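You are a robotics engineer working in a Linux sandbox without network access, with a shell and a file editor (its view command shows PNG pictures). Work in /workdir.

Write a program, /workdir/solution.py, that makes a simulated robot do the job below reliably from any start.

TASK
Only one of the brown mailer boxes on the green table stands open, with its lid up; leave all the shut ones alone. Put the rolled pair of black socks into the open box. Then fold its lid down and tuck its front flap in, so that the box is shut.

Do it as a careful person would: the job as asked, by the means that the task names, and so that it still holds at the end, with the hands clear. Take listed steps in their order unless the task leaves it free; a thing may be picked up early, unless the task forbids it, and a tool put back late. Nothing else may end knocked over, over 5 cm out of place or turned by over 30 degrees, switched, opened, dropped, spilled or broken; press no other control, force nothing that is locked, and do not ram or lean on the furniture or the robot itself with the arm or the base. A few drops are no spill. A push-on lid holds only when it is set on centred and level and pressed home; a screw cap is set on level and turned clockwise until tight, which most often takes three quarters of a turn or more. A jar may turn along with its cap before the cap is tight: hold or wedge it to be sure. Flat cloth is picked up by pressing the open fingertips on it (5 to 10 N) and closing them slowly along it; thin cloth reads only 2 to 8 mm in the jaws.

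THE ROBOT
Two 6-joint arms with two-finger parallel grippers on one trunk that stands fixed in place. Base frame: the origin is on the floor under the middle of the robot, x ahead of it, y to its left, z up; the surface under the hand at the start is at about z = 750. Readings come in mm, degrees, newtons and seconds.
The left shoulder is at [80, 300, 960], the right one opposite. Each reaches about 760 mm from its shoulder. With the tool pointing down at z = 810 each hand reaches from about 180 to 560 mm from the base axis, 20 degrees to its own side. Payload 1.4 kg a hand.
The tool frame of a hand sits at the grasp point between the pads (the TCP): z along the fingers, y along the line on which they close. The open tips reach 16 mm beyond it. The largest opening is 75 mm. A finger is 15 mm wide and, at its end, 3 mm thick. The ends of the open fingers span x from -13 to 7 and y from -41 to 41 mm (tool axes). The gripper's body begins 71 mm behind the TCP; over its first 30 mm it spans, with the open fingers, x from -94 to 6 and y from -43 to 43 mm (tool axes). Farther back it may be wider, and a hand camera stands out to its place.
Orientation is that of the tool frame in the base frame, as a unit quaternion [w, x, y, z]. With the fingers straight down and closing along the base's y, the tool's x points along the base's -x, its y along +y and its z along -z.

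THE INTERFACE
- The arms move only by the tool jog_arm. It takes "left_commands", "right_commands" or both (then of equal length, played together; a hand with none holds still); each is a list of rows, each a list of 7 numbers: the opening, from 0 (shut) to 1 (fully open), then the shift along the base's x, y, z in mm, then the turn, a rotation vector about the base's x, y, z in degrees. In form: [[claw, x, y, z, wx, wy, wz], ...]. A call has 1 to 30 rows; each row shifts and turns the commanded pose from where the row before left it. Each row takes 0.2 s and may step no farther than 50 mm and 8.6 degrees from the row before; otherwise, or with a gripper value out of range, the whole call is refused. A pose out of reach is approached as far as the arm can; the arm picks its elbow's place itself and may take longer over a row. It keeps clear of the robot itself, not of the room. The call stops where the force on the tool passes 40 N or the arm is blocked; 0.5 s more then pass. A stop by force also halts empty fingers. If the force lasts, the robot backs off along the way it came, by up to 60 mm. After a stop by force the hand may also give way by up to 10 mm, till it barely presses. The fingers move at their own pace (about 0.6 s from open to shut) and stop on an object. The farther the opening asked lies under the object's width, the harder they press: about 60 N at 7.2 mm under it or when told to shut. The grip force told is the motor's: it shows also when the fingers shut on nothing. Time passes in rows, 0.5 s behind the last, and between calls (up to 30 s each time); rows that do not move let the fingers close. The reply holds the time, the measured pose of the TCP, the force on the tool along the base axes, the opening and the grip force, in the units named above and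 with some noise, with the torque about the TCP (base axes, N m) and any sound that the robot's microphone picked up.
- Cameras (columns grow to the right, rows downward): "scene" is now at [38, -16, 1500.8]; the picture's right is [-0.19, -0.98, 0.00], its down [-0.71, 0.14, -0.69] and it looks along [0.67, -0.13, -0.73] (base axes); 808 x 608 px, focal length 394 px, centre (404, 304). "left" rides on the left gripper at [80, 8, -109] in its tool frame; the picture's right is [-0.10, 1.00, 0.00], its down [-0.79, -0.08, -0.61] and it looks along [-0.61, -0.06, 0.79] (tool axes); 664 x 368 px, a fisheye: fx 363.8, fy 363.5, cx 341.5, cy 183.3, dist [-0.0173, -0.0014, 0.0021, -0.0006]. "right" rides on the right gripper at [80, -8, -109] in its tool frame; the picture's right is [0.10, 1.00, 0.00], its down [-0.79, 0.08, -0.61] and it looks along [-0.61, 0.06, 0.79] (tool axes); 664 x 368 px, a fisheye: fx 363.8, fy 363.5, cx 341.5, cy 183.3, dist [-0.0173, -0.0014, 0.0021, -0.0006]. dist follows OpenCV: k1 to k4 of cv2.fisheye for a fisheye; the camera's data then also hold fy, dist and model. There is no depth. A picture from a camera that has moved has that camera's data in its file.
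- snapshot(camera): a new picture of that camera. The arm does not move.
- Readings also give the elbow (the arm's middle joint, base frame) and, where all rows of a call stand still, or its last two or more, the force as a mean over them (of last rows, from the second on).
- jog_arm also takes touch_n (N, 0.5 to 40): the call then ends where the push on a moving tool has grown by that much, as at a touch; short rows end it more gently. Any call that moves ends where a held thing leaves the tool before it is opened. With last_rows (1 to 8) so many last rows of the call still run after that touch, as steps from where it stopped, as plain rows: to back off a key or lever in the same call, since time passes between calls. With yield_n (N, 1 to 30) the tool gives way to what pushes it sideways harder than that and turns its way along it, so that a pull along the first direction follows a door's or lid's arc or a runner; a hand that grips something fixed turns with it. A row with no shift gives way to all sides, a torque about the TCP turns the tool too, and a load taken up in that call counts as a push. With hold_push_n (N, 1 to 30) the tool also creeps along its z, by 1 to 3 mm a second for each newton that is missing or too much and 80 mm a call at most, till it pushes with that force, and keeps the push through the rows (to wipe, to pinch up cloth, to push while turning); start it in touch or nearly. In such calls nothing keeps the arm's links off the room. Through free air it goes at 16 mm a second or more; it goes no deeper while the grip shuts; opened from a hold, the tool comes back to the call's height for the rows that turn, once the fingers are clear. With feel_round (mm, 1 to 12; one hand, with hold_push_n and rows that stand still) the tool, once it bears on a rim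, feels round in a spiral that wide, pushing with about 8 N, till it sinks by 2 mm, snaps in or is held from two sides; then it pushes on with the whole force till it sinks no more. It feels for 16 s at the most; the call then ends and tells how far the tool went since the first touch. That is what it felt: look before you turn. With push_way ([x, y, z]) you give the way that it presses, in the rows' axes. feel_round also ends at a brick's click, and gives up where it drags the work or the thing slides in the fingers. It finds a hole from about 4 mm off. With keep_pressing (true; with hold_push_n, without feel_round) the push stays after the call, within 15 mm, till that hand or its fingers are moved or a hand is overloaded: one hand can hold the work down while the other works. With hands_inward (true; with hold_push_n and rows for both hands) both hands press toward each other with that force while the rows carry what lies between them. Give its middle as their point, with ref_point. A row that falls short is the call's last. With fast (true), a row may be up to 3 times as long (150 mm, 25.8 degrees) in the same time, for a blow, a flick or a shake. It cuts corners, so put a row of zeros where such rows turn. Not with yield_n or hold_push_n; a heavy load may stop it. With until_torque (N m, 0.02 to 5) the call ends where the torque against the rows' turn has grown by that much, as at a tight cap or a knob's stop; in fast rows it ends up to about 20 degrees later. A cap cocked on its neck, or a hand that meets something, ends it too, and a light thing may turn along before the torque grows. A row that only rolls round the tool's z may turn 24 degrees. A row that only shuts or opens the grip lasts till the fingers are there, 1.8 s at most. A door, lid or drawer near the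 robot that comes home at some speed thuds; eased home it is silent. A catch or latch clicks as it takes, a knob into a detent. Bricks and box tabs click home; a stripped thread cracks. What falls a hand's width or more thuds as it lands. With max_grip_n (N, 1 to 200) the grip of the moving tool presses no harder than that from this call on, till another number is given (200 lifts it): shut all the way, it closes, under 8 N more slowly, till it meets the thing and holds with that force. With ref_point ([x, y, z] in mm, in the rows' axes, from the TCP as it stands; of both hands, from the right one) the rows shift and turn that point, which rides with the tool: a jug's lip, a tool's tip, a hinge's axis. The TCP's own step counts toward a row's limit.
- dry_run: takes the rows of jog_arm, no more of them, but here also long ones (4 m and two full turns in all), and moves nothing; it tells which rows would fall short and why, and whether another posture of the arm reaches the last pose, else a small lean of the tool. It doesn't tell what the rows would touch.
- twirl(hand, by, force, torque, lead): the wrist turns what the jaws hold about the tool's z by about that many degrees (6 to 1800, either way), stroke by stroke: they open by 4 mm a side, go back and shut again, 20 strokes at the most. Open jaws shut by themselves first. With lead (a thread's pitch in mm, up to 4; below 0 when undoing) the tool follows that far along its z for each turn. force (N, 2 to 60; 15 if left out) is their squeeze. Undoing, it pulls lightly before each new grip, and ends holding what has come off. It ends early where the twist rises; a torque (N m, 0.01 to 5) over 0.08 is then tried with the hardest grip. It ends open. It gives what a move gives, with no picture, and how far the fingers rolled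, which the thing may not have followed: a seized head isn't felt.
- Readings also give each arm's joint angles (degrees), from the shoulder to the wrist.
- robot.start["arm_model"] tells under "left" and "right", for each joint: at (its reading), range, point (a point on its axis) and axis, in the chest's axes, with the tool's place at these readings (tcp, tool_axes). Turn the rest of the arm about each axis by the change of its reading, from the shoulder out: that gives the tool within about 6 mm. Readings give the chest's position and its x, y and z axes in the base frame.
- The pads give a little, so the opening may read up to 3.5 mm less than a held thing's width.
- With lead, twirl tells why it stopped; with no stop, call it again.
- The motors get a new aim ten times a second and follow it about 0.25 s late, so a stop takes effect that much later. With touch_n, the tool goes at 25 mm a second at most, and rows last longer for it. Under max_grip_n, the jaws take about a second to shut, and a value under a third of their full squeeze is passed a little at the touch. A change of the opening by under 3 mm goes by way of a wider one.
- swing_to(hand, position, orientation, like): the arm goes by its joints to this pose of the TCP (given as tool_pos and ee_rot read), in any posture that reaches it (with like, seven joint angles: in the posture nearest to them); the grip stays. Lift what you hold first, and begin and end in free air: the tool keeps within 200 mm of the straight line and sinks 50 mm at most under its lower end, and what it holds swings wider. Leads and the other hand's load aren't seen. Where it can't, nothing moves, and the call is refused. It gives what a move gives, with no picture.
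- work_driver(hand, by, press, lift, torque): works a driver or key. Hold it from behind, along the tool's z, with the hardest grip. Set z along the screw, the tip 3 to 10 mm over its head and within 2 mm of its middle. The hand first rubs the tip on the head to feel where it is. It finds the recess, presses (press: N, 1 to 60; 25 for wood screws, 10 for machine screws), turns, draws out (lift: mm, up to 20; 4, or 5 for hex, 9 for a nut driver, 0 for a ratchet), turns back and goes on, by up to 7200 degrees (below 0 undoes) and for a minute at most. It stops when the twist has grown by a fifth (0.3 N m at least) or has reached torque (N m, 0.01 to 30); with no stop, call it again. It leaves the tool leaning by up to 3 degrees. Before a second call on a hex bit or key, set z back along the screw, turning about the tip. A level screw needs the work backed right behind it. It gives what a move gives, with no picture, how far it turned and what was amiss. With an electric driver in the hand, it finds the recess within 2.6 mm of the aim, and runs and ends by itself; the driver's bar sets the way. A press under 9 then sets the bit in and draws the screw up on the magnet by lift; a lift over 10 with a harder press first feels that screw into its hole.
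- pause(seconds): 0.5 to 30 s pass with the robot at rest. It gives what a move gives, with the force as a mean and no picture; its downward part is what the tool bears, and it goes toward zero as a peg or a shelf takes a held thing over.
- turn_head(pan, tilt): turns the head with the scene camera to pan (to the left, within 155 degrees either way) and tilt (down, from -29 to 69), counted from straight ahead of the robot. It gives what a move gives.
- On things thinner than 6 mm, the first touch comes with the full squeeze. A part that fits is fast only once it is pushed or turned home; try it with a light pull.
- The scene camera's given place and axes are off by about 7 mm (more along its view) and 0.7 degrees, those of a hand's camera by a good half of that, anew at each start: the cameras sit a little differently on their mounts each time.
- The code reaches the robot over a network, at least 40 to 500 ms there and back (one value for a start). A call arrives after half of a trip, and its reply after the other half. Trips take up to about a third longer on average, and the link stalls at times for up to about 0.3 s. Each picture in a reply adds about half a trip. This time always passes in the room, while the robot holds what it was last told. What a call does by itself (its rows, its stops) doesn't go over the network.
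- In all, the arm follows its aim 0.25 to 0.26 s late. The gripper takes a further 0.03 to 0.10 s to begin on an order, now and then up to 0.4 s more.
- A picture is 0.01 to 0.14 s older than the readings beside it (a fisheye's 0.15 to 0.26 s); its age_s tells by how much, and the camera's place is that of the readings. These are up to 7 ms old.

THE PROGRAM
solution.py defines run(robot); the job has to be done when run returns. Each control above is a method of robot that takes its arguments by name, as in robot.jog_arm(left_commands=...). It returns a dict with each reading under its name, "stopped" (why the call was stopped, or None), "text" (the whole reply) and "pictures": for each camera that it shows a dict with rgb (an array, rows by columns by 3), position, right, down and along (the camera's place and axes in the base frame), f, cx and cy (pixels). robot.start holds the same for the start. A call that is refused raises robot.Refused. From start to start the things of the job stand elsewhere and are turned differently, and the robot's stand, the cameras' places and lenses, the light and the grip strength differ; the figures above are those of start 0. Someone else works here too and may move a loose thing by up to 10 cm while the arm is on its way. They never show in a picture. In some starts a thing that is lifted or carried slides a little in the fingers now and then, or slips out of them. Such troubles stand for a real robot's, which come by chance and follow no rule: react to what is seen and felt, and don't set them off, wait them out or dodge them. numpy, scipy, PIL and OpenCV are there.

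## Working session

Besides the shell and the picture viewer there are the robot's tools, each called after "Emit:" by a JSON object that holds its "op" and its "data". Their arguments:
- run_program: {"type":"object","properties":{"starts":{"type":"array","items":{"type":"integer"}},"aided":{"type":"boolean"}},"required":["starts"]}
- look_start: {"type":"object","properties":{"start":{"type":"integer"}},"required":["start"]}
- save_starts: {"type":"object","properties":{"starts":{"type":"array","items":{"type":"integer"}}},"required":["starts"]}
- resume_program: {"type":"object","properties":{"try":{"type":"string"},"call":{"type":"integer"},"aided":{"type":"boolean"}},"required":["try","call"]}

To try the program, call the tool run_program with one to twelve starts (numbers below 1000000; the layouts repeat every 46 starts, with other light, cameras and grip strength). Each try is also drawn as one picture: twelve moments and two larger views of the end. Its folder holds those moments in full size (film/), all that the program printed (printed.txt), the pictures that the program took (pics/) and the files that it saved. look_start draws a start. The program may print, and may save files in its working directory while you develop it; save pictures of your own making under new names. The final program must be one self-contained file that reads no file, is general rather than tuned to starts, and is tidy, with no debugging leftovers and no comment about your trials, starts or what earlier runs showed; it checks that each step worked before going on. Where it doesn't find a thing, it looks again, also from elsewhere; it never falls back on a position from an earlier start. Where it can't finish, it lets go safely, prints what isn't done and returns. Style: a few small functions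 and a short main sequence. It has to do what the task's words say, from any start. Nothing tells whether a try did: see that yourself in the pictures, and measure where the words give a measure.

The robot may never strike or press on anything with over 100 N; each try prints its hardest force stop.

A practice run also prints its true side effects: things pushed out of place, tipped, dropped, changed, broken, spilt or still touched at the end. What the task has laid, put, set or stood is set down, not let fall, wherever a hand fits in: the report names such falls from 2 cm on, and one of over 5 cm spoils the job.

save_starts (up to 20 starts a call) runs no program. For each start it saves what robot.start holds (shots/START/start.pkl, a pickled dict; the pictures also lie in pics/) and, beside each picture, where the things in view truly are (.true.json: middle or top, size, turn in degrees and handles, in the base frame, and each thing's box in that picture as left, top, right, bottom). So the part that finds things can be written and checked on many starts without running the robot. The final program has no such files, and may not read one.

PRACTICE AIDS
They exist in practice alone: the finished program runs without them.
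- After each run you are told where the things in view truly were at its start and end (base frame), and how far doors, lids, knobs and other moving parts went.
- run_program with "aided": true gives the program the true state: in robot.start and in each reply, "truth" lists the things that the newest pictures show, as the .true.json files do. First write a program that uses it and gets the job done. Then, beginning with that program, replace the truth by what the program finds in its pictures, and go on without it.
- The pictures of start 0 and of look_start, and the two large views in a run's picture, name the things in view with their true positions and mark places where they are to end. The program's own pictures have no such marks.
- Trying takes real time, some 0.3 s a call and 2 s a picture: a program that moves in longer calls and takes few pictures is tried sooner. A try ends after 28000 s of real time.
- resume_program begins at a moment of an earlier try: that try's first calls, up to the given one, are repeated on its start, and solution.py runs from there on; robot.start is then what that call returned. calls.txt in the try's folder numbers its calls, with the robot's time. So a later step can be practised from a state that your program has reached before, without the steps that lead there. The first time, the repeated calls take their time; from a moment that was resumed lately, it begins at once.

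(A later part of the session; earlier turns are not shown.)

```bash
cd /workdir/dev; sed -n 1,420p main.py
```

```text
"""Put the rolled socks into the open mailer box, fold its lid down and tuck its front flap in.

Lengths are in mm. Angles are in radians, except those of the lid and the flap (degrees, 0 is shut).
"""
from contextlib import suppress
from copy import copy
from dataclasses import astuple, dataclass, replace
from itertools import product

import cv2
import numpy as np
from scipy.optimize import minimize
from scipy.spatial.transform import Rotation

TABLE = 750.0
HALF_DEPTH, HALF_WIDTH, WALL, LID, FLAP = 151.0, 180.0, 84.0, 302.0, 78.0
ROLL_RADIUS, ROLL_HALF = 29.5, 42.0

SIDES = {"left": 1, "right": -1}
UPPER, FORE, FORE_BEND, WRIST, HAND, CRANK = 264.0, 252.2, np.radians(13.76), 74.0, 166.3, 44.0
LIMITS = np.radians([[-140, 140], [-85, 115], [20, 165], [-85, 85], [-82, 82], [-114, 114]]).T
OPENING = 75.0
TIP = np.array([0.0, 0.0, 15.0])  # the shut fingertips, in the tool frame
HELD = np.array([-4.0, 0.0, 2.0])  # the middle of the held roll, in the tool frame
CARRY = 115.0  # lift that takes the roll over the wall of the box

UP = np.array([0.0, 0.0, 1.0])
CORNERS = np.array(list(product((-1, 1), repeat=3)))
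ATTITUDES = Rotation.random(40000, random_state=0).as_matrix()
RNG = np.random.default_rng(0)


class Trouble(Exception):
    """A step did not go as planned."""


# ---------------------------------------------------------------- geometry

def unit(v):
    return v / np.linalg.norm(v, axis=-1, keepdims=True)


def about(axis, angle):
    return Rotation.from_rotvec(np.multiply.outer(angle, np.eye(3)[axis])).as_matrix()


def block(centre, half, axes=np.eye(3)):
    return np.array(centre, float), axes, half * np.ones(3)


@dataclass
class Box:
    """The mailer. Its x runs from the front wall to the hinge of the lid."""
    x: float
    y: float
    yaw: float
    lid: float = 80.0
    flap: float = 90.0

    def __post_init__(self):
        """Lid and flap reach from their hinges along their -x; their z points out of the box."""
        self.origin, self.axes = np.array([self.x, self.y, TABLE]), about(2, self.yaw)
        hinge = self.origin + self.axes @ [HALF_DEPTH - 1, 0, WALL - 2]
        lid, flap = self.axes @ about(1, np.radians([self.lid, self.lid + self.flap - 90]))
        self.frames = {"tray": (self.origin, self.axes), "lid": (hinge, lid), "flap": (hinge - LID * lid[:, 0], flap)}

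    def point(self, part, local):
        origin, axes = self.frames[part]
        return origin + np.asarray(local, float) @ axes.T

    def inward(self, part):
        return -self.frames[part][1][:, 2]

    def local(self, point):
        return (point - self.origin) @ self.axes

    def blocks(self):
        panels = [("lid", [-LID / 2, 0, 0], [LID / 2, 168, 2]), ("flap", [-FLAP / 2, 0, 0], [FLAP / 2, 176, 2])]
        for s in (-1, 1):
            panels += [("lid", [-LID / 2, s * 167, -34], [LID / 2, 2, 34]), ("flap", [-35, s * 174, -35], [35, 2, 35]),
                       ("tray", [s * 148, 0, 42], [3, HALF_WIDTH, 42]), ("tray", [0, s * 174, 42], [HALF_DEPTH, 6, 42])]
        return [block(self.point(part, centre), half, self.frames[part][1]) for part, centre, half in panels]

    def swept(self):
        """Blocks for the box and for the room that its lid passes through on the way down."""
        stages = [replace(self, lid=lid) for lid in np.arange(self.lid - 15, -10, -15)]
        return self.blocks() + [block(b.point("lid", [-190, 0, -35]), [190, 176, 35], b.frames["lid"][1]) for b in stages]

    def solids(self):
        """Convex sets of points that together give the outline: tray, lid, flap, dust flaps and ears."""
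        parts = [("tray", (CORNERS + UP) * [HALF_DEPTH, HALF_WIDTH, WALL / 2]),
                 ("lid", list(product((0, -LID), (-168, 168), (0,)))),
                 ("flap", list(product((0, -FLAP), (-175, 175), (-1, 2))))]
        for s in (-1, 1):
            parts += [("lid", [(x, s * 168, z) for x, z in ((0, 0), (-8, -67), (-262, -67), (-284, -45), (-297, 0))]),
                      ("flap", [(x, s * 175, z) for x, z in ((-3, 0), (-75, 0), (-65, -35), (-39, -61), (-3, -70))])]
        return [self.point(*part) for part in parts]

    def shift_from(self, other):
        return np.linalg.norm(self.solids()[0] - other.solids()[0], axis=1).max()


@dataclass
class Roll:
    """The rolled socks: a cylinder that lies on its side."""
    x: float
    y: float
    z: float
    yaw: float

    def __post_init__(self):
        self.centre = np.array([self.x, self.y, self.z])

    def solids(self):
        a = np.linspace(0, 4 * np.pi, 48, endpoint=False)
        rims = np.c_[np.repeat([-ROLL_HALF, ROLL_HALF], 24), ROLL_RADIUS * np.cos(a), ROLL_RADIUS * np.sin(a)]
        return [self.centre + rims @ about(2, self.yaw).T]

    def stowed_in(self, box):
        """Whether it lies in the box, clear of where the dust flaps come down."""
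        return abs(box.local(self.centre)[0]) < HALF_DEPTH and abs(box.local(self.solids()[0])[:, 1]).max() < 158


# ---------------------------------------------------------------- kinematics and planning

def inverse(base, p, R):
    """Joint angles (n x 6) for n tool poses; beyond the reach, those of the stretched arm."""
    p, R = np.atleast_2d(p), R.reshape(-1, 3, 3)
    w = p - HAND * R[:, :, 2] - CRANK * R[:, :, 0] - base
    yaw = np.arctan2(w[:, 1], w[:, 0])
    M = about(2, -yaw) @ R
    pitch = np.arctan2(M[:, 0, 2], M[:, 2, 2]) % (2 * np.pi)
    side, roll = -np.arcsin(np.clip(M[:, 1, 2], -1, 1)), np.arctan2(M[:, 1, 0], M[:, 1, 1])
    r, h = np.hypot(w[:, 0], w[:, 1]) - 20 - WRIST * np.sin(pitch), w[:, 2] - WRIST * np.cos(pitch)
    bend = np.arccos(np.clip((r * r + h * h - UPPER ** 2 - FORE ** 2) / (2 * UPPER * FORE), -1, 1))
    shoulder = np.arctan2(r, h) - np.arctan2(FORE * np.sin(bend), UPPER + FORE * np.cos(bend))
    return np.stack([yaw, shoulder, bend + FORE_BEND, pitch - shoulder - bend - FORE_BEND, side, roll], 1)


def forward(base, q):
    """Tool places, tool axes and the places of shoulder, elbow and both wrist joints, for n postures."""
    q = np.atleast_2d(q)
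    plane, pitch = about(2, q[:, 0]), q[:, 1:4].sum(1)
    joints = [base + 20 * plane[:, :, 0]]
    for length, angle in (UPPER, q[:, 1]), (FORE, q[:, 1] + q[:, 2] - FORE_BEND), (WRIST, pitch):
        joints.append(joints[-1] + length * (plane @ about(1, angle))[:, :, 2])
    R = plane @ about(1, pitch) @ about(0, q[:, 4]) @ about(2, q[:, 5])
    return joints[-1] + R @ [CRANK, 0, HAND], R, np.stack(joints, 1)


def joint_room(q):
    return np.minimum(q - LIMITS[0], LIMITS[1] - q)


def balls(base, q, width, loaded=False):
    """The arm as balls: their centres for n postures, their radii and the clearance wanted round each."""
    finger = [(-9, 1, 12, 3), (3, 1, 12, 3), (0, 3, -5, 6), (-14, 3, -5, 6), (-3, 7, -25, 9), (-24, 7, -25, 9),
              (-7, 12, -50, 13), (-40, 12, -48, 13), (-70, 12, -62, 13)]
    hand = [(x, s * (y + width / 2), z, r) for x, y, z, r in finger for s in (-1, 1)]
    hand += [(x, y, -82, 18) for x in (-12, -44, -76) for y in (-28, 28)] + [(-44, 0, -115, 30), (-78, 0, -100, 16)]
    hand += [(x, 0, -118, 9) for x in (0, 25, 50)] + [(87, 0, -118, 22)] + [(*HELD, 45)] * loaded
    hand = np.array(hand)
    links = np.array([[0, 0, 0, 4], [0, 0, 4, 0], [0, 1, 3, 0], [0, 2, 2, 0], [0, 3, 1, 0], [0, 4, 0, 0]]) / 4
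    p, R, joints = forward(base, q)
    centres = np.concatenate([p[:, None] + hand[:, :3] @ R.transpose(0, 2, 1), links @ joints], 1)
    return centres, np.r_[hand[:, 3], 40, 45, 40, 40, 45, 55], np.r_[np.clip(0.3 * (12 - hand[:, 2]), 0, 30), [35] * 6]


def crowding(body, blocks, extra=0):
    """How badly each posture lacks clearance: 0 with all that is wanted, towards 1 at a touch."""
    centres, radii, wanted = body
    room = 2 * (centres[..., 2] - TABLE - radii)
    for centre, axes, half in blocks:
        out = np.abs((centres - centre) @ axes) - half
        room = np.minimum(room, np.linalg.norm(np.maximum(out, 0), axis=-1) + np.minimum(out.max(-1), 0) - radii)
    return ((np.maximum(wanted + extra - room, 0) / (wanted + extra + 8)) ** 2).max(1)


def posture_cost(base, q, width, blocks):
    cost, fit = np.full(len(q), np.inf), joint_room(q).min(1) > 0
    if fit.any():
        strain = (np.maximum(0.25 - joint_room(q[fit]), 0) ** 2).sum(1)
        cost[fit] = 10 * crowding(balls(base, q[fit], width), blocks) + 3 * strain
    return cost


def plan_way(base, start, goal, width, loaded, blocks):
    """Two postures by way of which the arm gets from start to goal clear of the blocks."""
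    best = np.linspace(start, goal, 4)
    for spread in (0.6, 0.5, 0.35, 0.25, 0.15, 0.1):
        ways = np.repeat(best[None], 60, 0)
        ways[1:, 1:3] = np.clip(best[1:3] + spread * (RNG.normal(size=(59, 1, 6)) + RNG.normal(size=(59, 2, 6))) / 2, *LIMITS)
        q = np.linspace(ways[:, :-1], ways[:, 1:], 10, endpoint=False, axis=2)
        crowded = crowding(balls(base, q.reshape(-1, 6), width, loaded), blocks, extra=15).reshape(60, -1)
        lengths = np.linalg.norm(np.diff(ways, axis=1), axis=2)
        k = (20 * (crowded * np.repeat(lengths + 0.2, 10, 1)).sum(1) + (lengths ** 2).sum(1)).argmin()
        best = ways[k]
        if crowded[k].max() <= max(crowded[0, 0], crowded[0, -1]) + 0.02:
            break
    return best[1:]


def plan_stroke(base, steps):
    """Cost and postures of a smooth stroke of the shut fingertips through steps of (place, aim, blocks)."""
    total, strokes = np.zeros(1), None
    for tip, aim, blocks in steps:
        q = inverse(base, tip - ATTITUDES @ TIP, ATTITUDES)
        tried = np.flatnonzero((joint_room(q).min(1) > 0) & (ATTITUDES[:, :, 2] @ aim > -0.7))[:2500]
        if not len(tried):
            return np.inf, None
        cost = posture_cost(base, q[tried], 0, blocks) + 0.4 * (1 - ATTITUDES[tried, :, 2] @ aim)
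        kept = np.argsort(cost)[:800]
        q, cost = q[tried[kept], None], cost[kept]
        if strokes is None:
            total, strokes = cost, q
        else:
            sums = total + 3 * ((q - strokes[:, -1]) ** 2).sum(2)
            total, strokes = cost + sums.min(1), np.concatenate([strokes[sums.argmin(1)], q], 1)
    return total.min(), strokes[total.argmin()]


def pose_round(centre, floor, yaw, lean, slant, dip=0.0):
    """Tool poses round a roll: leaning about its axis, slanting along it, with the open fingertips over the floor."""
    R = about(2, yaw) @ about(1, dip) @ about(0, lean) @ about(1, np.pi + slant)
    p = centre - R @ HELD
    lowest = p[:, 2] + (R[:, 2] @ np.array(list(product((-13, 7), (-41, 41), (16,)))).T).min(1)
    return p + np.outer(np.maximum(floor + 1 - lowest, 0), UP), R


def raised(base, p, R):
    """The poses at carrying height, tipped outward a little so that they stay within reach."""
    return p + CARRY * UP, Rotation.from_rotvec(0.14 * unit(np.cross(p - base, UP))).as_matrix() @ R


def plan_grasp(base, now, roll, slant, blocks):
    """Cost and tool pose of the best grasp with this slant."""
    skew, lean = np.radians(list(product((-8, 0, 8, 172, 180, 188), range(-56, 57, 2)))).T
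    p, R = pose_round(roll.centre, roll.z - ROLL_RADIUS, roll.yaw + skew, lean, slant)
    q, before = inverse(base, p, R), inverse(base, p - 70 * R[:, :, 2], R)
    cost = posture_cost(base, q, OPENING, blocks) + 0.5 * posture_cost(base, before, OPENING, blocks)
    cost += 6 * lean ** 2 + slant ** 2 + 25 * np.sin(skew) ** 2 + 0.05 * ((q - now) ** 2).sum(1)
    return cost.min(), p[cost.argmin()], R[cost.argmin()]


def plan_release(base, box, slant, blocks):
    """Cost and tool pose of the best way to lay a roll that is held with this slant on the floor of the box."""
    span = np.array([100, 110, np.pi, 0.9, 0.35])
    tried = span * RNG.uniform(-1, 1, (3000, 5))
    for spread in (0.15, 0.08, 0.04, 0):
        u, v, yaw, lean, dip = tried.T
        centre = box.point("tray", np.c_[u, v, 3 + ROLL_RADIUS * np.cos(dip) + ROLL_HALF * abs(np.sin(dip))])
        p, R = pose_round(centre, TABLE + 4, box.yaw + yaw, lean, slant, dip)
        c, s = abs(np.cos(yaw)), abs(np.sin(yaw))
        room = np.minimum(143 - abs(u) - ROLL_HALF * c - ROLL_RADIUS * s, 155 - abs(v) - ROLL_HALF * s - ROLL_RADIUS * c)
        cost = sum(posture_cost(base, inverse(base, *pose), OPENING, blocks) for pose in ((p, R), raised(base, p, R)))
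        cost += 3 * lean ** 2 + 15 * dip ** 2 + 10 * np.maximum(1 - room / 35, 0) ** 2 + (v / 150) ** 2
        best = tried[np.argsort(cost)[:10]]
        tried = np.r_[best, np.repeat(best, 30, 0) + spread * span * RNG.normal(size=(300, 5))]
    return cost.min(), p[cost.argmin()], R[cost.argmin()]


def cheapest(plans, what):
    """The plan (cost, ...) of the least cost, without that cost."""
    cost, *plan = min(plans, key=lambda plan: plan[0], default=[np.inf])
    if cost > 40:
        raise Trouble(f"no hand can {what}")
    return plan


# ---------------------------------------------------------------- vision

def zoom(image, k):
    return cv2.resize(image, None, fx=k, fy=k, interpolation=cv2.INTER_AREA if k < 1 else cv2.INTER_LINEAR)


class View:
    """A picture with soft maps (-1 to 1) of brown card, green table and black things, and of what is not hidden."""

    def __init__(self, picture, offset=np.zeros(3)):
        self.picture = picture
        self.axes = np.stack([picture["right"], picture["down"], picture["along"]], 1)
        self.place = picture["position"] + self.axes @ offset
        self.fisheye = picture.get("model") == "fisheye"
        self.focal = np.array([picture["f"], picture.get("fy", picture["f"])])
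        self.middle = np.array([picture["cx"], picture["cy"]])
        rgb = cv2.GaussianBlur(picture["rgb"].astype(np.float32), (0, 0), 0.8) + 4
        bright, (red, yellow) = rgb.max(2), -np.diff(np.log(rgb)).transpose(2, 0, 1)
        for tint in (0.2, 0.08):
            grey = (np.hypot(red, yellow) < tint) & (bright < 240)
            if grey.any():
                red, yellow = red - np.median(red[grey]), yellow - np.median(yellow[grey])
        self.card = np.minimum((red - 0.08 - 0.05 * yellow) / 0.06, (yellow - 0.17) / 0.1).clip(-1, 1)
        self.green = np.minimum((0.1 - red) / 0.06, (yellow - 0.15) / 0.1).clip(-1, 1)
        self.black = np.minimum((95 - bright) / 20, (0.22 - np.hypot(red, yellow)) / 0.12).clip(-1, 1)
        self.dark = -np.log(bright.clip(35, 90))
        self.seen = np.ones_like(bright)

    def pixels(self, points):
        d = (points - self.place) @ self.axes
        if not self.fisheye:
            return d[..., :2] / np.maximum(d[..., 2:], 30) * self.focal + self.middle
        off = np.linalg.norm(d[..., :2], axis=-1, keepdims=True) + 1e-9
        angle = np.arctan2(off, d[..., 2:])
        bent = angle * np.polyval([*self.picture["dist"][::-1], 1], np.minimum(angle, 1.3) ** 2)
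        return d[..., :2] / off * bent * self.focal + self.middle

    def at_height(self, pixel, z):
        flat = (pixel - self.middle) / self.focal
        angle = np.linalg.norm(flat) + 1e-9
        ray = self.axes @ [*flat, angle / np.tan(angle) if self.fisheye else 1]
        return self.place + ray * (z - self.place[2]) / min(ray[2], -0.05)

    def draw(self, solids, scale=1.0):
        mask = np.zeros([round(n * scale) for n in self.seen.shape], np.uint8)
        for solid in solids:
            corners = ((self.pixels(solid) * scale - 0.5) * 16).astype(np.int32)
            cv2.fillConvexPoly(mask, cv2.convexHull(corners), 1, shift=4)
        return mask

    def without(self, solids):
        view = copy(self)
        view.seen = self.seen * (1 - self.draw(solids))
        return view

    def contrast(self, shade, blur):
        mean = cv2.GaussianBlur(shade * self.seen, (0, 0), blur) / (cv2.GaussianBlur(self.seen, (0, 0), blur) + 1e-6)
        return self.seen * (shade - mean)

    def overlap(self, solids, weights):
        """The sum of the weights (a map of any scale) within the outline of the solids."""
        scale = len(weights) / len(self.seen)
        mask = self.draw(solids, scale)[:, :weights.shape[1]]
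        x, y, w, h = cv2.boundingRect(mask)
        part = np.s_[y:y + h, x:x + w]
        return cv2.mean(weights[part], mask[part])[0] * cv2.countNonZero(mask[part]) / scale ** 2 if w else 0.0

    def shares(self, solids, shade, rim):
        """The shares of this shade inside the outline and in a rim round it, and the share of the inside that is seen."""
        inside = self.draw(solids)
        around = cv2.dilate(inside, None, iterations=rim + 1) - cv2.dilate(inside, None)
        parts = [((shade > 0) * self.seen * m).sum() / ((self.seen * m).sum() + 1) for m in (inside, around)]
        return *parts, (self.seen * inside).sum() / (inside.sum() + 1)


def fit(score, x, steps, rounds=2):
    """The parameters near x with the highest score."""
    x, n = np.array(x, float), len(x)
    for k in range(rounds):
        simplex = np.r_[np.zeros((1, n)), (-1) ** k * np.eye(n)]
        found = minimize(lambda d: -score(x + d * steps), simplex[0], method="Nelder-Mead",
                         options={"initial_simplex": simplex, "xatol": 0.03, "fatol": np.inf, "maxfev": 60 * n})
        x = x + found.x * steps
    return x


def fit_box(view, guesses):
    """The box that best matches the card in the picture, near one of the guesses; None if it matches poorly."""
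    rough = zoom(view.contrast(view.card, 20) + 0.3 * view.seen * np.minimum(view.card, 0), 0.25)
    fine = zoom(view.contrast(view.card, 5), 2)
    boxes = []
    for guess in sorted(guesses, key=lambda b: view.overlap(b.solids(), rough))[-4:]:
        folds = [guess.lid, guess.flap]
        x = fit(lambda x: view.overlap(Box(*x, *folds).solids(), rough), astuple(guess)[:3], [20, 20, 0.12])
        boxes.append(Box(*fit(lambda x: view.overlap(Box(*x, *folds).solids(), fine), x, [6, 6, 0.02]), *folds))
    box = max(boxes, key=lambda b: view.overlap(b.solids(), fine))
    inside, around, seen = view.shares(box.solids(), view.card, 5)
    return box if inside > 0.85 and around < 0.6 and seen > 0.3 else None


def behind_walls(view, box, point):
    """The view without those panels of the box that stand between the camera and the point."""
    def between(centre, axes, half):
        normal = axes[:, half.argmin()]
        return ((view.place - centre) @ normal) * ((point - centre) @ normal) < 0
    return view.without([c + CORNERS * (h + 1) @ axes.T for c, axes, h in box.blocks() if between(c, axes, h)])


def fit_roll(view, guess):
    """How well (up to 1) a black roll near the guess matches the picture, and that roll."""
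    size = view.focal[0] * ROLL_RADIUS / np.linalg.norm(guess.centre - view.place)
    stiffness = size ** 2 * (5e-5 if view.fisheye else 5e-3)
    x = astuple(guess)
    for blur, step in (size, 12), (size / 4, 4):
        weights = zoom(view.contrast(view.black, blur), 1 if view.fisheye else 2)
        x = fit(lambda x: view.overlap(Roll(*x).solids(), weights) - stiffness * blur / size * (x[2] - TABLE - ROLL_RADIUS) ** 2,
                x, step * np.array([1, 1, 0.5, 0.03]))
    roll = Roll(*x)
    inside, around, seen = view.shares(roll.solids(), view.black, round(size / 3))
    return (inside - around) * min(1, seen / 0.45), roll


def find_roll(view, box):
    """The black blob on the table or in the box that looks most like the roll, or None."""
    blobs = cv2.morphologyEx(((view.black > 0.3) * view.seen).astype(np.uint8), cv2.MORPH_OPEN, np.ones((5, 5)))
    _, _, stats, middles = cv2.connectedComponentsWithStats(blobs)
    found = [(0.6, None)]
    for area, middle in zip(stats[1:, cv2.CC_STAT_AREA], middles[1:]):
        centre = view.at_height(middle, TABLE + ROLL_RADIUS)
        if np.linalg.norm(centre - box.origin) > 900 or not 0.2 < area / (view.draw(Roll(*centre, 0).solids()).sum() + 1) < 2.5:
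            continue
        part = behind_walls(view, box, centre)
        match, roll = max((fit_roll(part, Roll(*centre, yaw)) for yaw in (0, 1, 2)), key=lambda f: f[0])
        if view.shares(roll.solids(), np.maximum(view.green, view.card), 8)[1] > 0.35:
            found.append((match, roll))
    return max(found, key=lambda f: f[0])[1]


def camera_offset(view, fingers, shade, free):
    """The shift along the camera's first few axes that makes the fingers show where the arm reads them."""
    def shifted(x):
        return [f - view.axes[:, :free] @ x for f in fingers]
    x = np.zeros(free)
    for blur, step in (12, 6), (4, 2):
        weights = zoom(view.contrast(shade, blur), 2)
        x = fit(lambda x: view.overlap(shifted(x), weights), x, step)
    return np.r_[x, np.zeros(3 - free)] * (np.linalg.norm(x) < 35)


# ---------------------------------------------------------------- the robot
```

```bash
cd /workdir/dev; sed -n 420,780p main.py
```

```text
class Arm:
    """One arm: p and R are the pose it was told, at and axes the pose it reads."""

    def __init__(self, robot, side):
        self.robot, self.side, self.sign = robot, side, SIDES[side]
        self.base = np.array([60.0, 300.0 * self.sign, 960.0])
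        self.read(robot.start)
        self.p, self.R, self.claw = self.at, self.axes, float(self.width > 70)

    def read(self, reply):
        self.at = np.array(reply[f"{self.side}_tool_pos"])
        self.axes = Rotation.from_quat(np.roll(reply[f"{self.side}_ee_rot"], -1)).as_matrix()
        self.width = reply[f"{self.side}_gripper_width"]
        self.q = inverse(self.base, self.at, self.axes)[0]

    @property
    def loaded(self):
        return self.claw == 0 and 35 < self.width < 72

    def jog(self, rows, **options):
        rows = [[float(x) for x in (self.claw, *row)] for row in rows]
        for k in range(0, len(rows), 30):
            reply = self.robot.jog_arm(**{f"{self.side}_commands": rows[k:k + 30]}, **options)
            self.read(reply)
            if reply["stopped"]:
                self.p, self.R = self.at, self.axes
                raise Trouble(f"the {self.side} arm was stopped: {reply['stopped']}")

    def move(self, *poses, speed=100):
        """Go straight from pose to pose, at this many mm a second at most."""
        rows = []
        for p, R in poses:
            step = np.r_[p - self.p, Rotation.from_matrix(R @ self.R.T).as_rotvec(degrees=True)]
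            n = int(max(np.linalg.norm(step[:3]) / (0.2 * speed), np.linalg.norm(step[3:]) / 8)) + 1
            rows += [step / n] * n
            self.p, self.R = p, R
        self.jog(rows)

    def follow(self, postures, speed=200):
        way = [self.q]
        for q in postures:
            way += list(np.linspace(way[-1], q, int(abs(q - way[-1]).max() / 0.1) + 2)[1:])
        self.move(*zip(*forward(self.base, np.array(way[1:]))[:2]), speed=speed)

    def travel(self, goal, blocks):
        self.follow(plan_way(self.base, self.q, goal, max(self.width, OPENING * self.claw), self.loaded, blocks))

    def settle(self, p, R, tries=3):
        """Go to a pose nearby and take out what the soft joints leave of the way."""
        for _ in range(tries):
            self.move((p + np.clip(self.p - self.at, -12, 12), R), speed=50)
            if np.linalg.norm(p - self.at) < 3:
                break

    def grip(self, claw):
        self.claw = claw
        self.jog(np.zeros((6, 6)), max_grip_n=30)

    def blocks(self):
        centres, radii, _ = balls(self.base, self.q, self.width)
        return [block(c, max(r, 25), self.axes) for c, r in zip(centres[0], radii) if r > 20 or r == 9]

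    def outline(self, margin, smallest=0):
        centres, radii, _ = balls(self.base, self.q, self.width, self.loaded)
        return [c + (1.25 * r + margin) * ATTITUDES[:60, 0] for c, r in zip(centres[0], radii) if r > smallest]

    def fingers(self, margin=0):
        cuts = [list(product((back - margin, 6.5 + margin), (-margin, thick + margin), (z + margin,)))
                for back, thick, z in ((-6, 2.5, 13.5), (-15, 6, -5.5), (-64, 25, -56))]
        return [self.at + (np.array(a + b) + [0, self.width / 2, 0]) * [1, s, 1] @ self.axes.T
                for a, b in zip(cuts, cuts[1:]) for s in (-1, 1)]


class Station:
    """The robot and what it knows of its table."""

    def __init__(self, robot):
        self.robot = robot
        self.arms = [Arm(robot, side) for side in SIDES]
        self.box = None
        self.offsets = {"scene": np.zeros(3)}
        for arm in self.arms:
            view = View(robot.start["pictures"][arm.side])
            self.offsets[arm.side] = camera_offset(view, arm.fingers(), view.dark, 3)

    def other(self, arm):
        return self.arms[arm is self.arms[0]]

    def picture(self, camera):
        reply = self.robot.snapshot(camera=camera)
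        for arm in self.arms:
            arm.read(reply)
        return View(reply["pictures"][camera], self.offsets[camera])

    def look(self):
        return self.picture("scene").without([s for arm in self.arms for s in arm.outline(12)])

    def look_from(self, arm):
        self.robot.pause(seconds=0.5)
        view = self.picture(arm.side)
        return view.without(arm.fingers(2) + [arm.at + (CORNERS * [50, 70, 12] + [-44, 0, -74]) @ arm.axes.T])

    def face(self, point):
        x, y, z = point - self.robot.start["pictures"]["scene"]["position"]
        self.robot.turn_head(pan=float(np.degrees(np.arctan2(y, x))), tilt=min(65.0, float(np.degrees(np.arctan2(-z, np.hypot(x, y))))))

    def fixtures(self, arm):
        """What an arm has to keep clear of besides the box: the robot itself and whatever stands behind the box."""
        trunk = [block([0, 0, 700], [160, 400, 195]), block([-20, 0, 1200], [70, 70, 400])]
        behind = block(self.box.point("tray", [520, 0, 400]), [200, 1000, 400], self.box.axes)
        return trunk + [block(a.base, [50, 50, 70]) for a in self.arms] + [behind]

    def travel(self, arm, goal, blocks=()):
        clutter = block([0, 0, TABLE], [2000, 2000, 105])
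        arm.travel(goal, [clutter, *blocks, *self.box.blocks(), *self.fixtures(arm), *self.other(arm).blocks()])

    def park(self, arm, outward=0.6):
        """Fold an arm up, turned outward and clear of the lid's way."""
        q = np.array([(arm.sign * yaw, -0.25, 2.0, 1.2, 0, 0) for yaw in np.arange(-0.4, 1.7, 0.1)])
        cost = 30 * crowding(balls(arm.base, q, OPENING), self.box.swept(), extra=30) + abs(arm.sign * q[:, 0] - outward)
        if abs(q[cost.argmin()] - arm.q).max() > 0.07:
            self.travel(arm, q[cost.argmin()])

    def recheck(self, folds=None):
        """Find the box anew, in one of the given states of lid and flap; tell whether it stands where it stood."""
        old, view = self.box, self.look()
        places = [(old.x + dx, old.y + dy, old.yaw + a) for dx, dy, a in product(*[range(-120, 121, 40)] * 2, (-0.3, 0, 0.3))]
        box = fit_box(view, [Box(*place, *fold) for place in places for fold in folds or [(old.lid, old.flap)]])
        if box is None:
            raise Trouble("the box does not show where and how it should")
        self.box = box
        return box.shift_from(old) < 10


# ---------------------------------------------------------------- the job

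def find_box(station):
    """Find the open box, turning the head if need be, and get both arms out of the way."""
    guesses = [Box(*g) for g in product(range(250, 900, 60), range(-600, 601, 60), np.radians(range(-80, 81, 20)))]
    for y in (None, 0, 400, -400):
        if y is not None:
            station.face(np.array([550, y, TABLE + 100]))
        station.box = fit_box(station.look(), guesses)
        if station.box:
            break
    else:
        raise Trouble("the open box is not in sight")
    for arm in station.arms:
        arm.move((arm.p + max(0, TABLE + 190 - arm.p[2]) * UP, arm.R))
        station.park(arm)
    station.face(station.box.point("tray", [-30, 60, 60]))
    station.recheck()


def align_camera(station):
    """Show the head camera a hand over the box, so that it sees things where the arms read them."""
    box, plans = station.box, []
    for arm in station.arms:
        tip = box.point("tray", [-110, 0, WALL + 60])
        across = arm.sign * unit(np.cross(tip - [0, 0, tip[2]], UP))
        plans.append((*plan_stroke(arm.base, [(tip, across, box.blocks() + station.fixtures(arm))]), arm))
    stroke, arm = cheapest(plans, "reach over the box")
    arm.claw = 0
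    station.travel(arm, stroke[0])
    view = station.picture("scene").without(arm.outline(5, smallest=15))
    station.offsets["scene"] = station.offsets["scene"] + camera_offset(view, arm.fingers(), view.black, 2)
    station.park(arm)
    station.recheck()


def views_of_table(station):
    """Pictures from one viewpoint after another."""
    yield station.look()
    for outward in (0.6, 1.4, 0.0):
        for arm in station.arms:
            station.park(arm, outward)
        yield station.look()
    for arm in station.arms:
        tip = station.box.point("tray", [-60, 300 * arm.sign, 260])
        cost, stroke = plan_stroke(arm.base, [(tip, -UP, station.box.blocks() + station.fixtures(arm))])
        if cost < 2:
            arm.claw = 1
            station.travel(arm, stroke[0])
            yield station.look_from(arm)
            station.park(arm)


def find_socks(station):
    for view in views_of_table(station):
        if roll := find_roll(view, station.box):
            return roll
    raise Trouble("the socks are not in sight")


def choose_grasp(station, roll):
    """The arm and the slant of its hand that do best at both taking the roll and laying it into the box."""
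    plans = []
    for arm, slant in product(station.arms, np.radians(range(-48, 49, 6))):
        blocks = station.box.blocks() + station.fixtures(arm)
        cost = plan_grasp(arm.base, arm.q, roll, slant, blocks)[0]
        if cost < min([40] + [plan[0] for plan in plans]):
            plans.append((cost + plan_release(arm.base, station.box, slant, blocks)[0], arm, slant))
    return cheapest(plans, "take the socks to the box")


def pick_up(station, arm, slant, roll):
    """Close in on the roll under the hand's camera, grip it and lift it."""
    def grasp():
        return cheapest([plan_grasp(arm.base, arm.q, roll, slant, blocks)], "reach the socks")
    blocks = station.box.blocks() + station.fixtures(arm)
    p, R = grasp()
    arm.claw = 1
    station.travel(arm, inverse(arm.base, *raised(arm.base, p - 40 * R[:, 2], R))[0])
    for distance in (80, 42):
        arm.settle(p - distance * R[:, 2], R, tries=1)
        match, seen = fit_roll(station.look_from(arm), roll)
        if match < 0.6 or np.linalg.norm(seen.centre - roll.centre) > 40 or abs(np.sin(seen.yaw - roll.yaw)) > 0.4:
            raise Trouble("the socks do not lie where they were seen")
        roll = seen
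        p, R = grasp()
    arm.settle(p - 32 * R[:, 2], R)
    arm.settle(p, R, tries=2)
    arm.grip(0)
    if not arm.loaded:
        raise Trouble("the fingers missed the socks")
    arm.move(raised(arm.base, p, R))


def lay_in(station, arm, slant):
    """Carry the roll over the box, set it down on its floor and draw the hand out."""
    for _ in range(3):
        blocks = station.box.blocks() + station.fixtures(arm)
        p, R = cheapest([plan_release(arm.base, station.box, slant, blocks)], "reach into the box")
        above = raised(arm.base, p, R)
        station.travel(arm, inverse(arm.base, *above)[0])
        if station.recheck():
            break
    if not arm.loaded:
        raise Trouble("the socks slipped out of the fingers")
    arm.move((p + 20 * UP, R))
    arm.settle(p, R, tries=2)
    arm.grip(1)
    arm.move((arm.p + 30 * unit(UP - R[:, 2]), R), above)
    station.park(arm)


def stow_socks(station):
    roll = find_socks(station)
    arm, slant = choose_grasp(station, roll)
    pick_up(station, arm, slant, roll)
    lay_in(station, arm, slant)
    station.recheck()
    if not find_socks(station).stowed_in(station.box):
        raise Trouble("the socks do not lie well inside the box")


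def plan_sweep(station, arm, radius, lead):
    """A stroke that comes in behind the lid from the side, lead degrees off it, and takes it along its arc."""
    box, steps = station.box, []
    side = np.sign(box.local(arm.base)[1])
    for across, lid in [(215, box.lid), (170, box.lid), (125, box.lid)] + [(125, a) for a in np.linspace(box.lid, 42 - lead, 5)[1:]]:
        tip, ahead = replace(box, lid=lid + lead).point("lid", [-radius, side * across, 0]), replace(box, lid=lid)
        steps.append((tip, ahead.inward("lid"), ahead.swept() + station.fixtures(arm)))
    return steps


def fold_lid(station):
    """Take the lid forward until it sinks shut by its weight."""
    for _ in range(3):
        sweeps = [(arm, plan_sweep(station, arm, *shape)) for arm in station.arms for shape in product((140, 190, 250), (12, 20, 28))]
        arm, steps = cheapest([(plan_stroke(arm.base, steps[2:3])[0], arm, steps) for arm, steps in sweeps], "reach behind the lid")
        stroke, = cheapest([plan_stroke(arm.base, steps)], "sweep the lid down")
        station.park(station.other(arm))
        arm.claw = 0
        station.travel(arm, stroke[0])
        if station.recheck():
            break
    arm.follow(stroke[1:], speed=70)
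    station.robot.pause(seconds=1.5)
    station.recheck([(0, 80), (15, 90), (30, 90), (80, 90)])
    if station.box.lid > 0:
        raise Trouble("the lid has not come down")


def plan_tuck(station, arm):
    """Cost and strokes for this arm to fold the flap while the other holds the lid down."""
    box, holder = station.box, station.other(arm)
    stages = [(replace(box, flap=flap), 2) for flap in np.linspace(box.flap, 0, 7)]
    steps = [(b.point("flap", [-52, 0, gap]), b.inward("flap"), b.blocks() + station.fixtures(arm)) for b, gap in [(box, 55)] + stages]
    cost, fold = plan_stroke(arm.base, steps)
    if fold is None:
        return (cost,)
    centres, radii, _ = balls(arm.base, fold[[0, 3, -1]], 0)
    blocks = box.blocks() + station.fixtures(holder) + [block(c, r) for body in centres for c, r in zip(body, radii) if r > 20]
    spot = [-140, np.clip(box.local(holder.base)[1], -70, 70)]
    more, hold = plan_stroke(holder.base, [(box.point("lid", [*spot, gap]), -UP, blocks) for gap in (60, 2)])
    return cost + more, arm, fold, hold


def tuck_flap(station):
    """Hold the lid down with one hand and swing the flap, ears first, against the front wall with the other."""
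    for _ in range(3):
        arm, fold, hold = cheapest([plan_tuck(station, arm) for arm in station.arms], "reach the front flap")
        holder = station.other(arm)
        holder.claw = arm.claw = 0
        station.park(arm)
        station.travel(holder, hold[0])
        station.travel(arm, fold[0])
        if station.recheck():
            break
    inward = station.box.axes[:, 0]
    holder.follow(hold[1:], speed=60)
    holder.move((holder.p - 16 * UP, holder.R), speed=25)
    arm.follow(fold[1:], speed=40)
    arm.move((arm.p + 12 * inward, arm.R), speed=20)
    arm.move((arm.p - 45 * inward + 10 * UP, arm.R), (arm.p - 45 * inward + 110 * UP, arm.R))
    holder.follow(hold[:1])
    for arm in arm, holder:
        station.park(arm)
    station.recheck([(0, 0), (0, 20), (0, 50), (0, 80)])
    if station.box.flap > 0:
        raise Trouble("the front flap still stands out")


def let_go(station):
    """Open the hands, draw them back and up, and fold the arms."""
    for arm in station.arms:
        if arm.width > 5:
            arm.grip(1)
        if arm.at[2] < TABLE + 140:
            back = arm.at - 40 * arm.axes[:, 2]
            arm.move((back, arm.axes), raised(arm.base, back, arm.axes))
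        if station.box:
            station.park(arm)


def attempt(step, station, tries):
    for _ in range(tries):
        try:
            step(station)
            return True
        except (Trouble, station.robot.Refused) as trouble:
            print(f"{step.__name__}: {trouble}")
        with suppress(Trouble, station.robot.Refused):
            let_go(station)
    return False


def run(robot):
    station = Station(robot)
    steps = [(find_box, 2), (align_camera, 2), (stow_socks, 6), (fold_lid, 3), (tuck_flap, 3)]
    for k, (step, tries) in enumerate(steps):
        if not attempt(step, station, tries):
            print("Not done:", ", ".join(s.__name__.replace("_", " ") for s, _ in steps[k:]))
            return
    print("The socks are in the box and the box is shut.")
```

```bash
cd /workdir/dev; cat dbg.py; echo ------; cat lay.py; echo ------; cat mont.py; echo -----; cat t9.py; echo -----; cat t10.py; ls /workdir/runs; ls /workdir/shots/0 /workdir/shots/0/pics; cat /workdir/shots/0/pics/*scene*true.json | head -150
```

```text
# ======== debug wrapper
import pickle, time as _time
np.set_printoptions(precision=1, suppress=True, linewidth=200)
def _tell(r):
    T = r.get("truth") or []
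    if isinstance(T, dict): T = T["things"]
    return " ".join([f"{t['name'].split()[-2][0]}{t['name'].split()[-1][0]}={t['now']}" for t in T if 'now' in t and t['name'] != 'dust flap'] + [f"{t['name'].split()[-1]}={[int(c) for c in t['centre']]},{t['yaw']:.0f},{t['tilt']}" for t in T if t['name'] in ('mailer box', 'rolled socks') and 'centre' in t])
_log = open("log.txt", "w")
def _say(*a): print(*a, file=_log, flush=True)
class _Spy:
    def __init__(s, robot): s.r = robot; s.start = robot.start; s.Refused = robot.Refused; s.n = 0; s.last = robot.start
    def __getattr__(s, name):
        def call(**kw):
            s.last = getattr(s.r, name)(**kw); s.n += 1
            if name == "snapshot": _say(f"  #{s.n} snap", kw["camera"], _tell(s.last))
            extra = [l for l in s.last["text"].split("\n") if l.startswith("heard")]
            if extra or s.last["stopped"]: _say(f"  #{s.n} !!", extra, s.last["stopped"])
            return s.last
        return call
def _wrap(owner, name, show):
    f = owner[name] if isinstance(owner, dict) else getattr(owner, name)
    def g(*a, **k):
        t = _time.process_time(); r = f(*a, **k); m = show(r, *a)
        if m is not None: _say(f"{name}[{_time.process_time() - t:.1f}s]", m)
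        return r
    g.__name__ = name
    owner.__setitem__(name, g) if isinstance(owner, dict) else setattr(owner, name, g)
_G = globals()
_wrap(Arm, "jog", lambda r, a, rows: f"#{a.robot.n} {a.side[0]} t={a.robot.last['time']} n={len(rows)} at={a.at} err={a.at - a.p} {np.degrees(Rotation.from_matrix(a.axes @ a.R.T).magnitude()):.1f} q={np.degrees(a.q).round().astype(int)} F={a.robot.last[a.side + '_wrist_force']} w={a.width} {_tell(a.robot.last)}")
_wrap(_G, "fit_box", lambda b, v, g: b and f"{b.x:.1f} {b.y:.1f} {np.degrees(b.yaw) - 90:.1f} lid {b.lid:.1f} flap {b.flap:.1f} {100 * np.array(v.shares(b.solids(), v.card, 5))}" or "none")
_wrap(_G, "fit_roll", lambda r, v, g: f"{r[0]:.2f} {r[1].centre} {np.degrees(r[1].yaw) % 180:.0f}" if v.fisheye else None)
_wrap(_G, "find_roll", lambda r, v, b: r and f"{r.centre} {np.degrees(r.yaw) % 180:.0f} local {b.local(r.centre)}" or "none")
_wrap(_G, "camera_offset", lambda r, *a: r)
_wrap(_G, "cheapest", lambda r, plans, what: f"{what} {min(p[0] for p in plans):.1f}")
_wrap(_G, "choose_grasp", lambda r, *a: f"{r[0].side} {np.degrees(r[1]):.0f}")
for _n in ("find_box", "align_camera", "pick_up", "lay_in", "stow_socks", "fold_lid", "tuck_flap", "let_go"): _wrap(_G, _n, lambda r, *a: "========")
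_run, _print = run, print
def print(*a, **k):
    _print(*a, **k)
    if "file" not in k: _say("PRINT", *a)
def run(robot):
    _run(_Spy(robot))
------
import json,os,pickle,numpy as np
def layout(s):
    p=f'/workdir/shots/{s}/pics/000_scene.true.json'
    if not os.path.exists(p): return None
    T=json.load(open(p))['things']
    so=[t for t in T if t['name']=='rolled socks'][0]; b=[t for t in T if t['name']=='mailer box' and 'centre' in t][0]
    return dict(box=np.array(b['centre']),yaw=np.radians(b['yaw']+90),sock=np.array(so['centre']),syaw=np.radians(so['yaw']),T=T)
def start(s): return pickle.load(open(f'/workdir/shots/{s}/start.pkl','rb'))
ALL=[s for s in range(46) if s!=41]
def pic(path):
    from PIL import Image
    d=json.load(open(path.replace('.png','.json')))
    d={k:(np.array(v) if isinstance(v,list) else v) for k,v in d.items()}; d['rgb']=np.array(Image.open(path).convert('RGB')); return d
------
import sys,glob
from PIL import Image, ImageDraw
# mont.py cols scale l,t,r,b files...
cols=int(sys.argv[1]); sc=float(sys.argv[2]); crop=None if sys.argv[3]=='-' else tuple(map(int,sys.argv[3].split(','))); F=sys.argv[4:]
ims=[]
for f in F:
    im=Image.open(f).convert('RGB')
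    if crop and im.size[1]>400: im=im.crop(crop)
    im=im.resize((int(im.size[0]*sc),int(im.size[1]*sc)),Image.LANCZOS); ImageDraw.Draw(im).text((2,2),f[-28:],fill=(255,0,0)); ims.append(im)
w=max(i.size[0] for i in ims);h=max(i.size[1] for i in ims)
M=Image.new('RGB',(w*cols,h*((len(ims)+cols-1)//cols)))
for i,im in enumerate(ims): M.paste(im,((i%cols)*w,(i//cols)*h))
M.save('/workdir/pics/a.png')
-----
import time,sys
from main import *
from lay import *
np.set_printoptions(precision=1, suppress=True, linewidth=200)
class Fake:
    def __init__(s,st): s.start=st
    def snapshot(s,camera): return s.start
if __name__=='__main__':
  E=[]
  for s in range(60):
    L=layout(s)
    if not L: continue
    S=Station(Fake(start(s))); t=time.time(); v=S.look()
    b=fit_box(v,[Box(*g) for g in product(range(250, 900, 60), range(-600, 601, 60), np.radians(range(-80, 81, 20)))]); t1=time.time()
    if not b: print(s,'nobox'); continue
    r=find_roll(v,b)
    if not r: print(s,'noroll'); continue
    e=np.r_[b.origin[:2]-L['box'][:2],np.degrees(b.yaw-L['yaw']),r.centre-L['sock'],(np.degrees(r.yaw-L['syaw'])+90)%180-90,100*np.array(v.shares(b.solids(),v.card,5)),100*fit_roll(behind_walls(v,b,r.centre),r)[0],t1-t,time.time()-t1]; E.append(e)
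    if abs(e[:6]).max()>25 or abs(e[6])>12: print(s,e)
  E=np.array(E); print(E.mean(0),E.std(0),E.min(0),E.max(0),sep='\n')
  v=View(start(0)['pictures']['scene']); print(v.at_height(np.array([150,607]),893),v.at_height(np.array([600,500]),893))
-----
from t9 import *
out=[]
for s in [10,15,16,38,44,51,39,24,0,1,2,4]:
    L=layout(s); S=Station(Fake(start(s))); v=S.look(); b=fit_box(v,[Box(*L['box'][:2],L['yaw'])]); r=find_roll(v,b)
    c=v.pixels(r.centre).astype(int); k=4; row=[]
    for im in (v.picture['rgb'],np.dstack([(v.black*v.seen+1)*127]*3).astype(np.uint8)):
        im=cv2.resize(im,None,fx=k,fy=k,interpolation=cv2.INTER_CUBIC); cv2.drawContours(im,cv2.findContours(v.draw(r.solids(),k),0,1)[0],-1,(255,0,0),1)
        row.append(im[(c[1]-30)*k:(c[1]+30)*k,(c[0]-34)*k:(c[0]+34)*k])
    out.append(np.vstack(row))
cv2.imwrite('../pics/a.png',np.vstack([np.hstack(out[:6]),np.hstack(out[6:])])[:,:,::-1])
004_start45
005_start39
006_start0
007_start0
/workdir/shots/0:
pics
start.pkl

/workdir/shots/0/pics:
000_left.json
000_left.png
000_left.true.json
000_right.json
000_right.png
000_right.true.json
000_scene.json
000_scene.png
000_scene.true.json
{"time_s": 0.0, "things": [{"name": "rolled socks", "centre": [680.0, 156.0, 780.0], "size": [85.0, 70.0, 59.0], "yaw": 118.0, "tilt": 0, "foot_top_z": [750.0, 809.0], "box": [264, 312, 307, 346]}, {"name": "mailer box", "top": [511.0, -82.0, 753.0], "size": [324.0, 281.0], "yaw": -130.0}, {"name": "mailer box lid", "centre": [606.0, -162.0, 979.0], "handles": [[586.0, -145.0, 1127.0]], "moves": "turns", "axis": [0.64, 0.77, 0.0], "pivot": [626.0, -179.0, 832.0], "now": 79.9, "shut_open": [0.0, 112.0], "box": [340, 190, 515, 337]}, {"name": "front flap", "centre": [578.0, -138.0, 1166.0], "handles": [[576.0, -137.0, 1204.0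]], "moves": "turns", "axis": [0.64, 0.77, 0.0], "pivot": [585.0, -145.0, 1129.0], "now": 90.0, "shut_open": [0.0, 90.0], "box": [312, 150, 532, 275]}, {"name": "dust flap", "centre": [474.0, -269.0, 971.0], "handles": [[450.0, -249.0, 969.0]], "moves": "turns", "axis": [-0.13, 0.11, 0.98], "pivot": [498.0, -290.0, 981.0], "now": 0.0, "shut_open": [0.0, 60.0], "box": [486, 264, 514, 359]}, {"name": "bagged grey top", "centre": [310.0, -509.0, 783.0], "size": [310.0, 218.0, 37.0], "yaw": -136.0, "tilt": 1, "foot_top_z": [762.0, 803.0], "box": [534, 356, 667, 491]}, {"name": "bagged light blue top", "centre": [288.0, -530.0, 798.0], "size": [316.0, 207.0, 59.0], "yaw": -133.0, "tilt": 1, "foot_top_z": [764.0, 832.0], "box": [550, 355, 734, 531]}, {"name": "bagged black top", "centre": [334.0, -524.0, 764.0], "size": [338.0, 262.0, 29.0], "yaw": -137.0, "tilt": 0, "foot_top_z": [750.0, 779.0], "box": [526, 341, 657, 494]}, {"name": "bagged rainbow top", "centre": [300.0, -599.0, 815.0], "size": [316.0, 215.0, 81.0], "yaw": -138.0, "tilt": 2, "foot_top_z": [767.0, 863.0], "box": [584, 345, 767, 516]}, {"name": "mailer box", "centre": [511.0, -83.0, 792.0], "size": [360.0, 303.0, 84.0], "yaw": -130.0, "tilt": 0, "foot_top_z": [750.0, 834.0], "box": [280, 287, 503, 482]}, {"name": "dust flap", "centre": [689.0, -13.0, 971.0], "handles": [[665.0, 7.0, 969.0]], "moves": "turns", "axis": [0.13, -0.11, -0.98], "pivot": [713.0, -34.0, 981.0], "now": 0.0, "shut_open": [0.0, 60.0], "box": [324, 195, 367, 301]}, {"name": "bagged orange sweatshirt", "centre": [499.0, -683.0, 775.0], "size": [300.0, 201.0, 46.0], "yaw": -138.0, "tilt": 1, "foot_top_z": [750.0, 800.0], "box": [579, 280, 639, 362]}]}
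```

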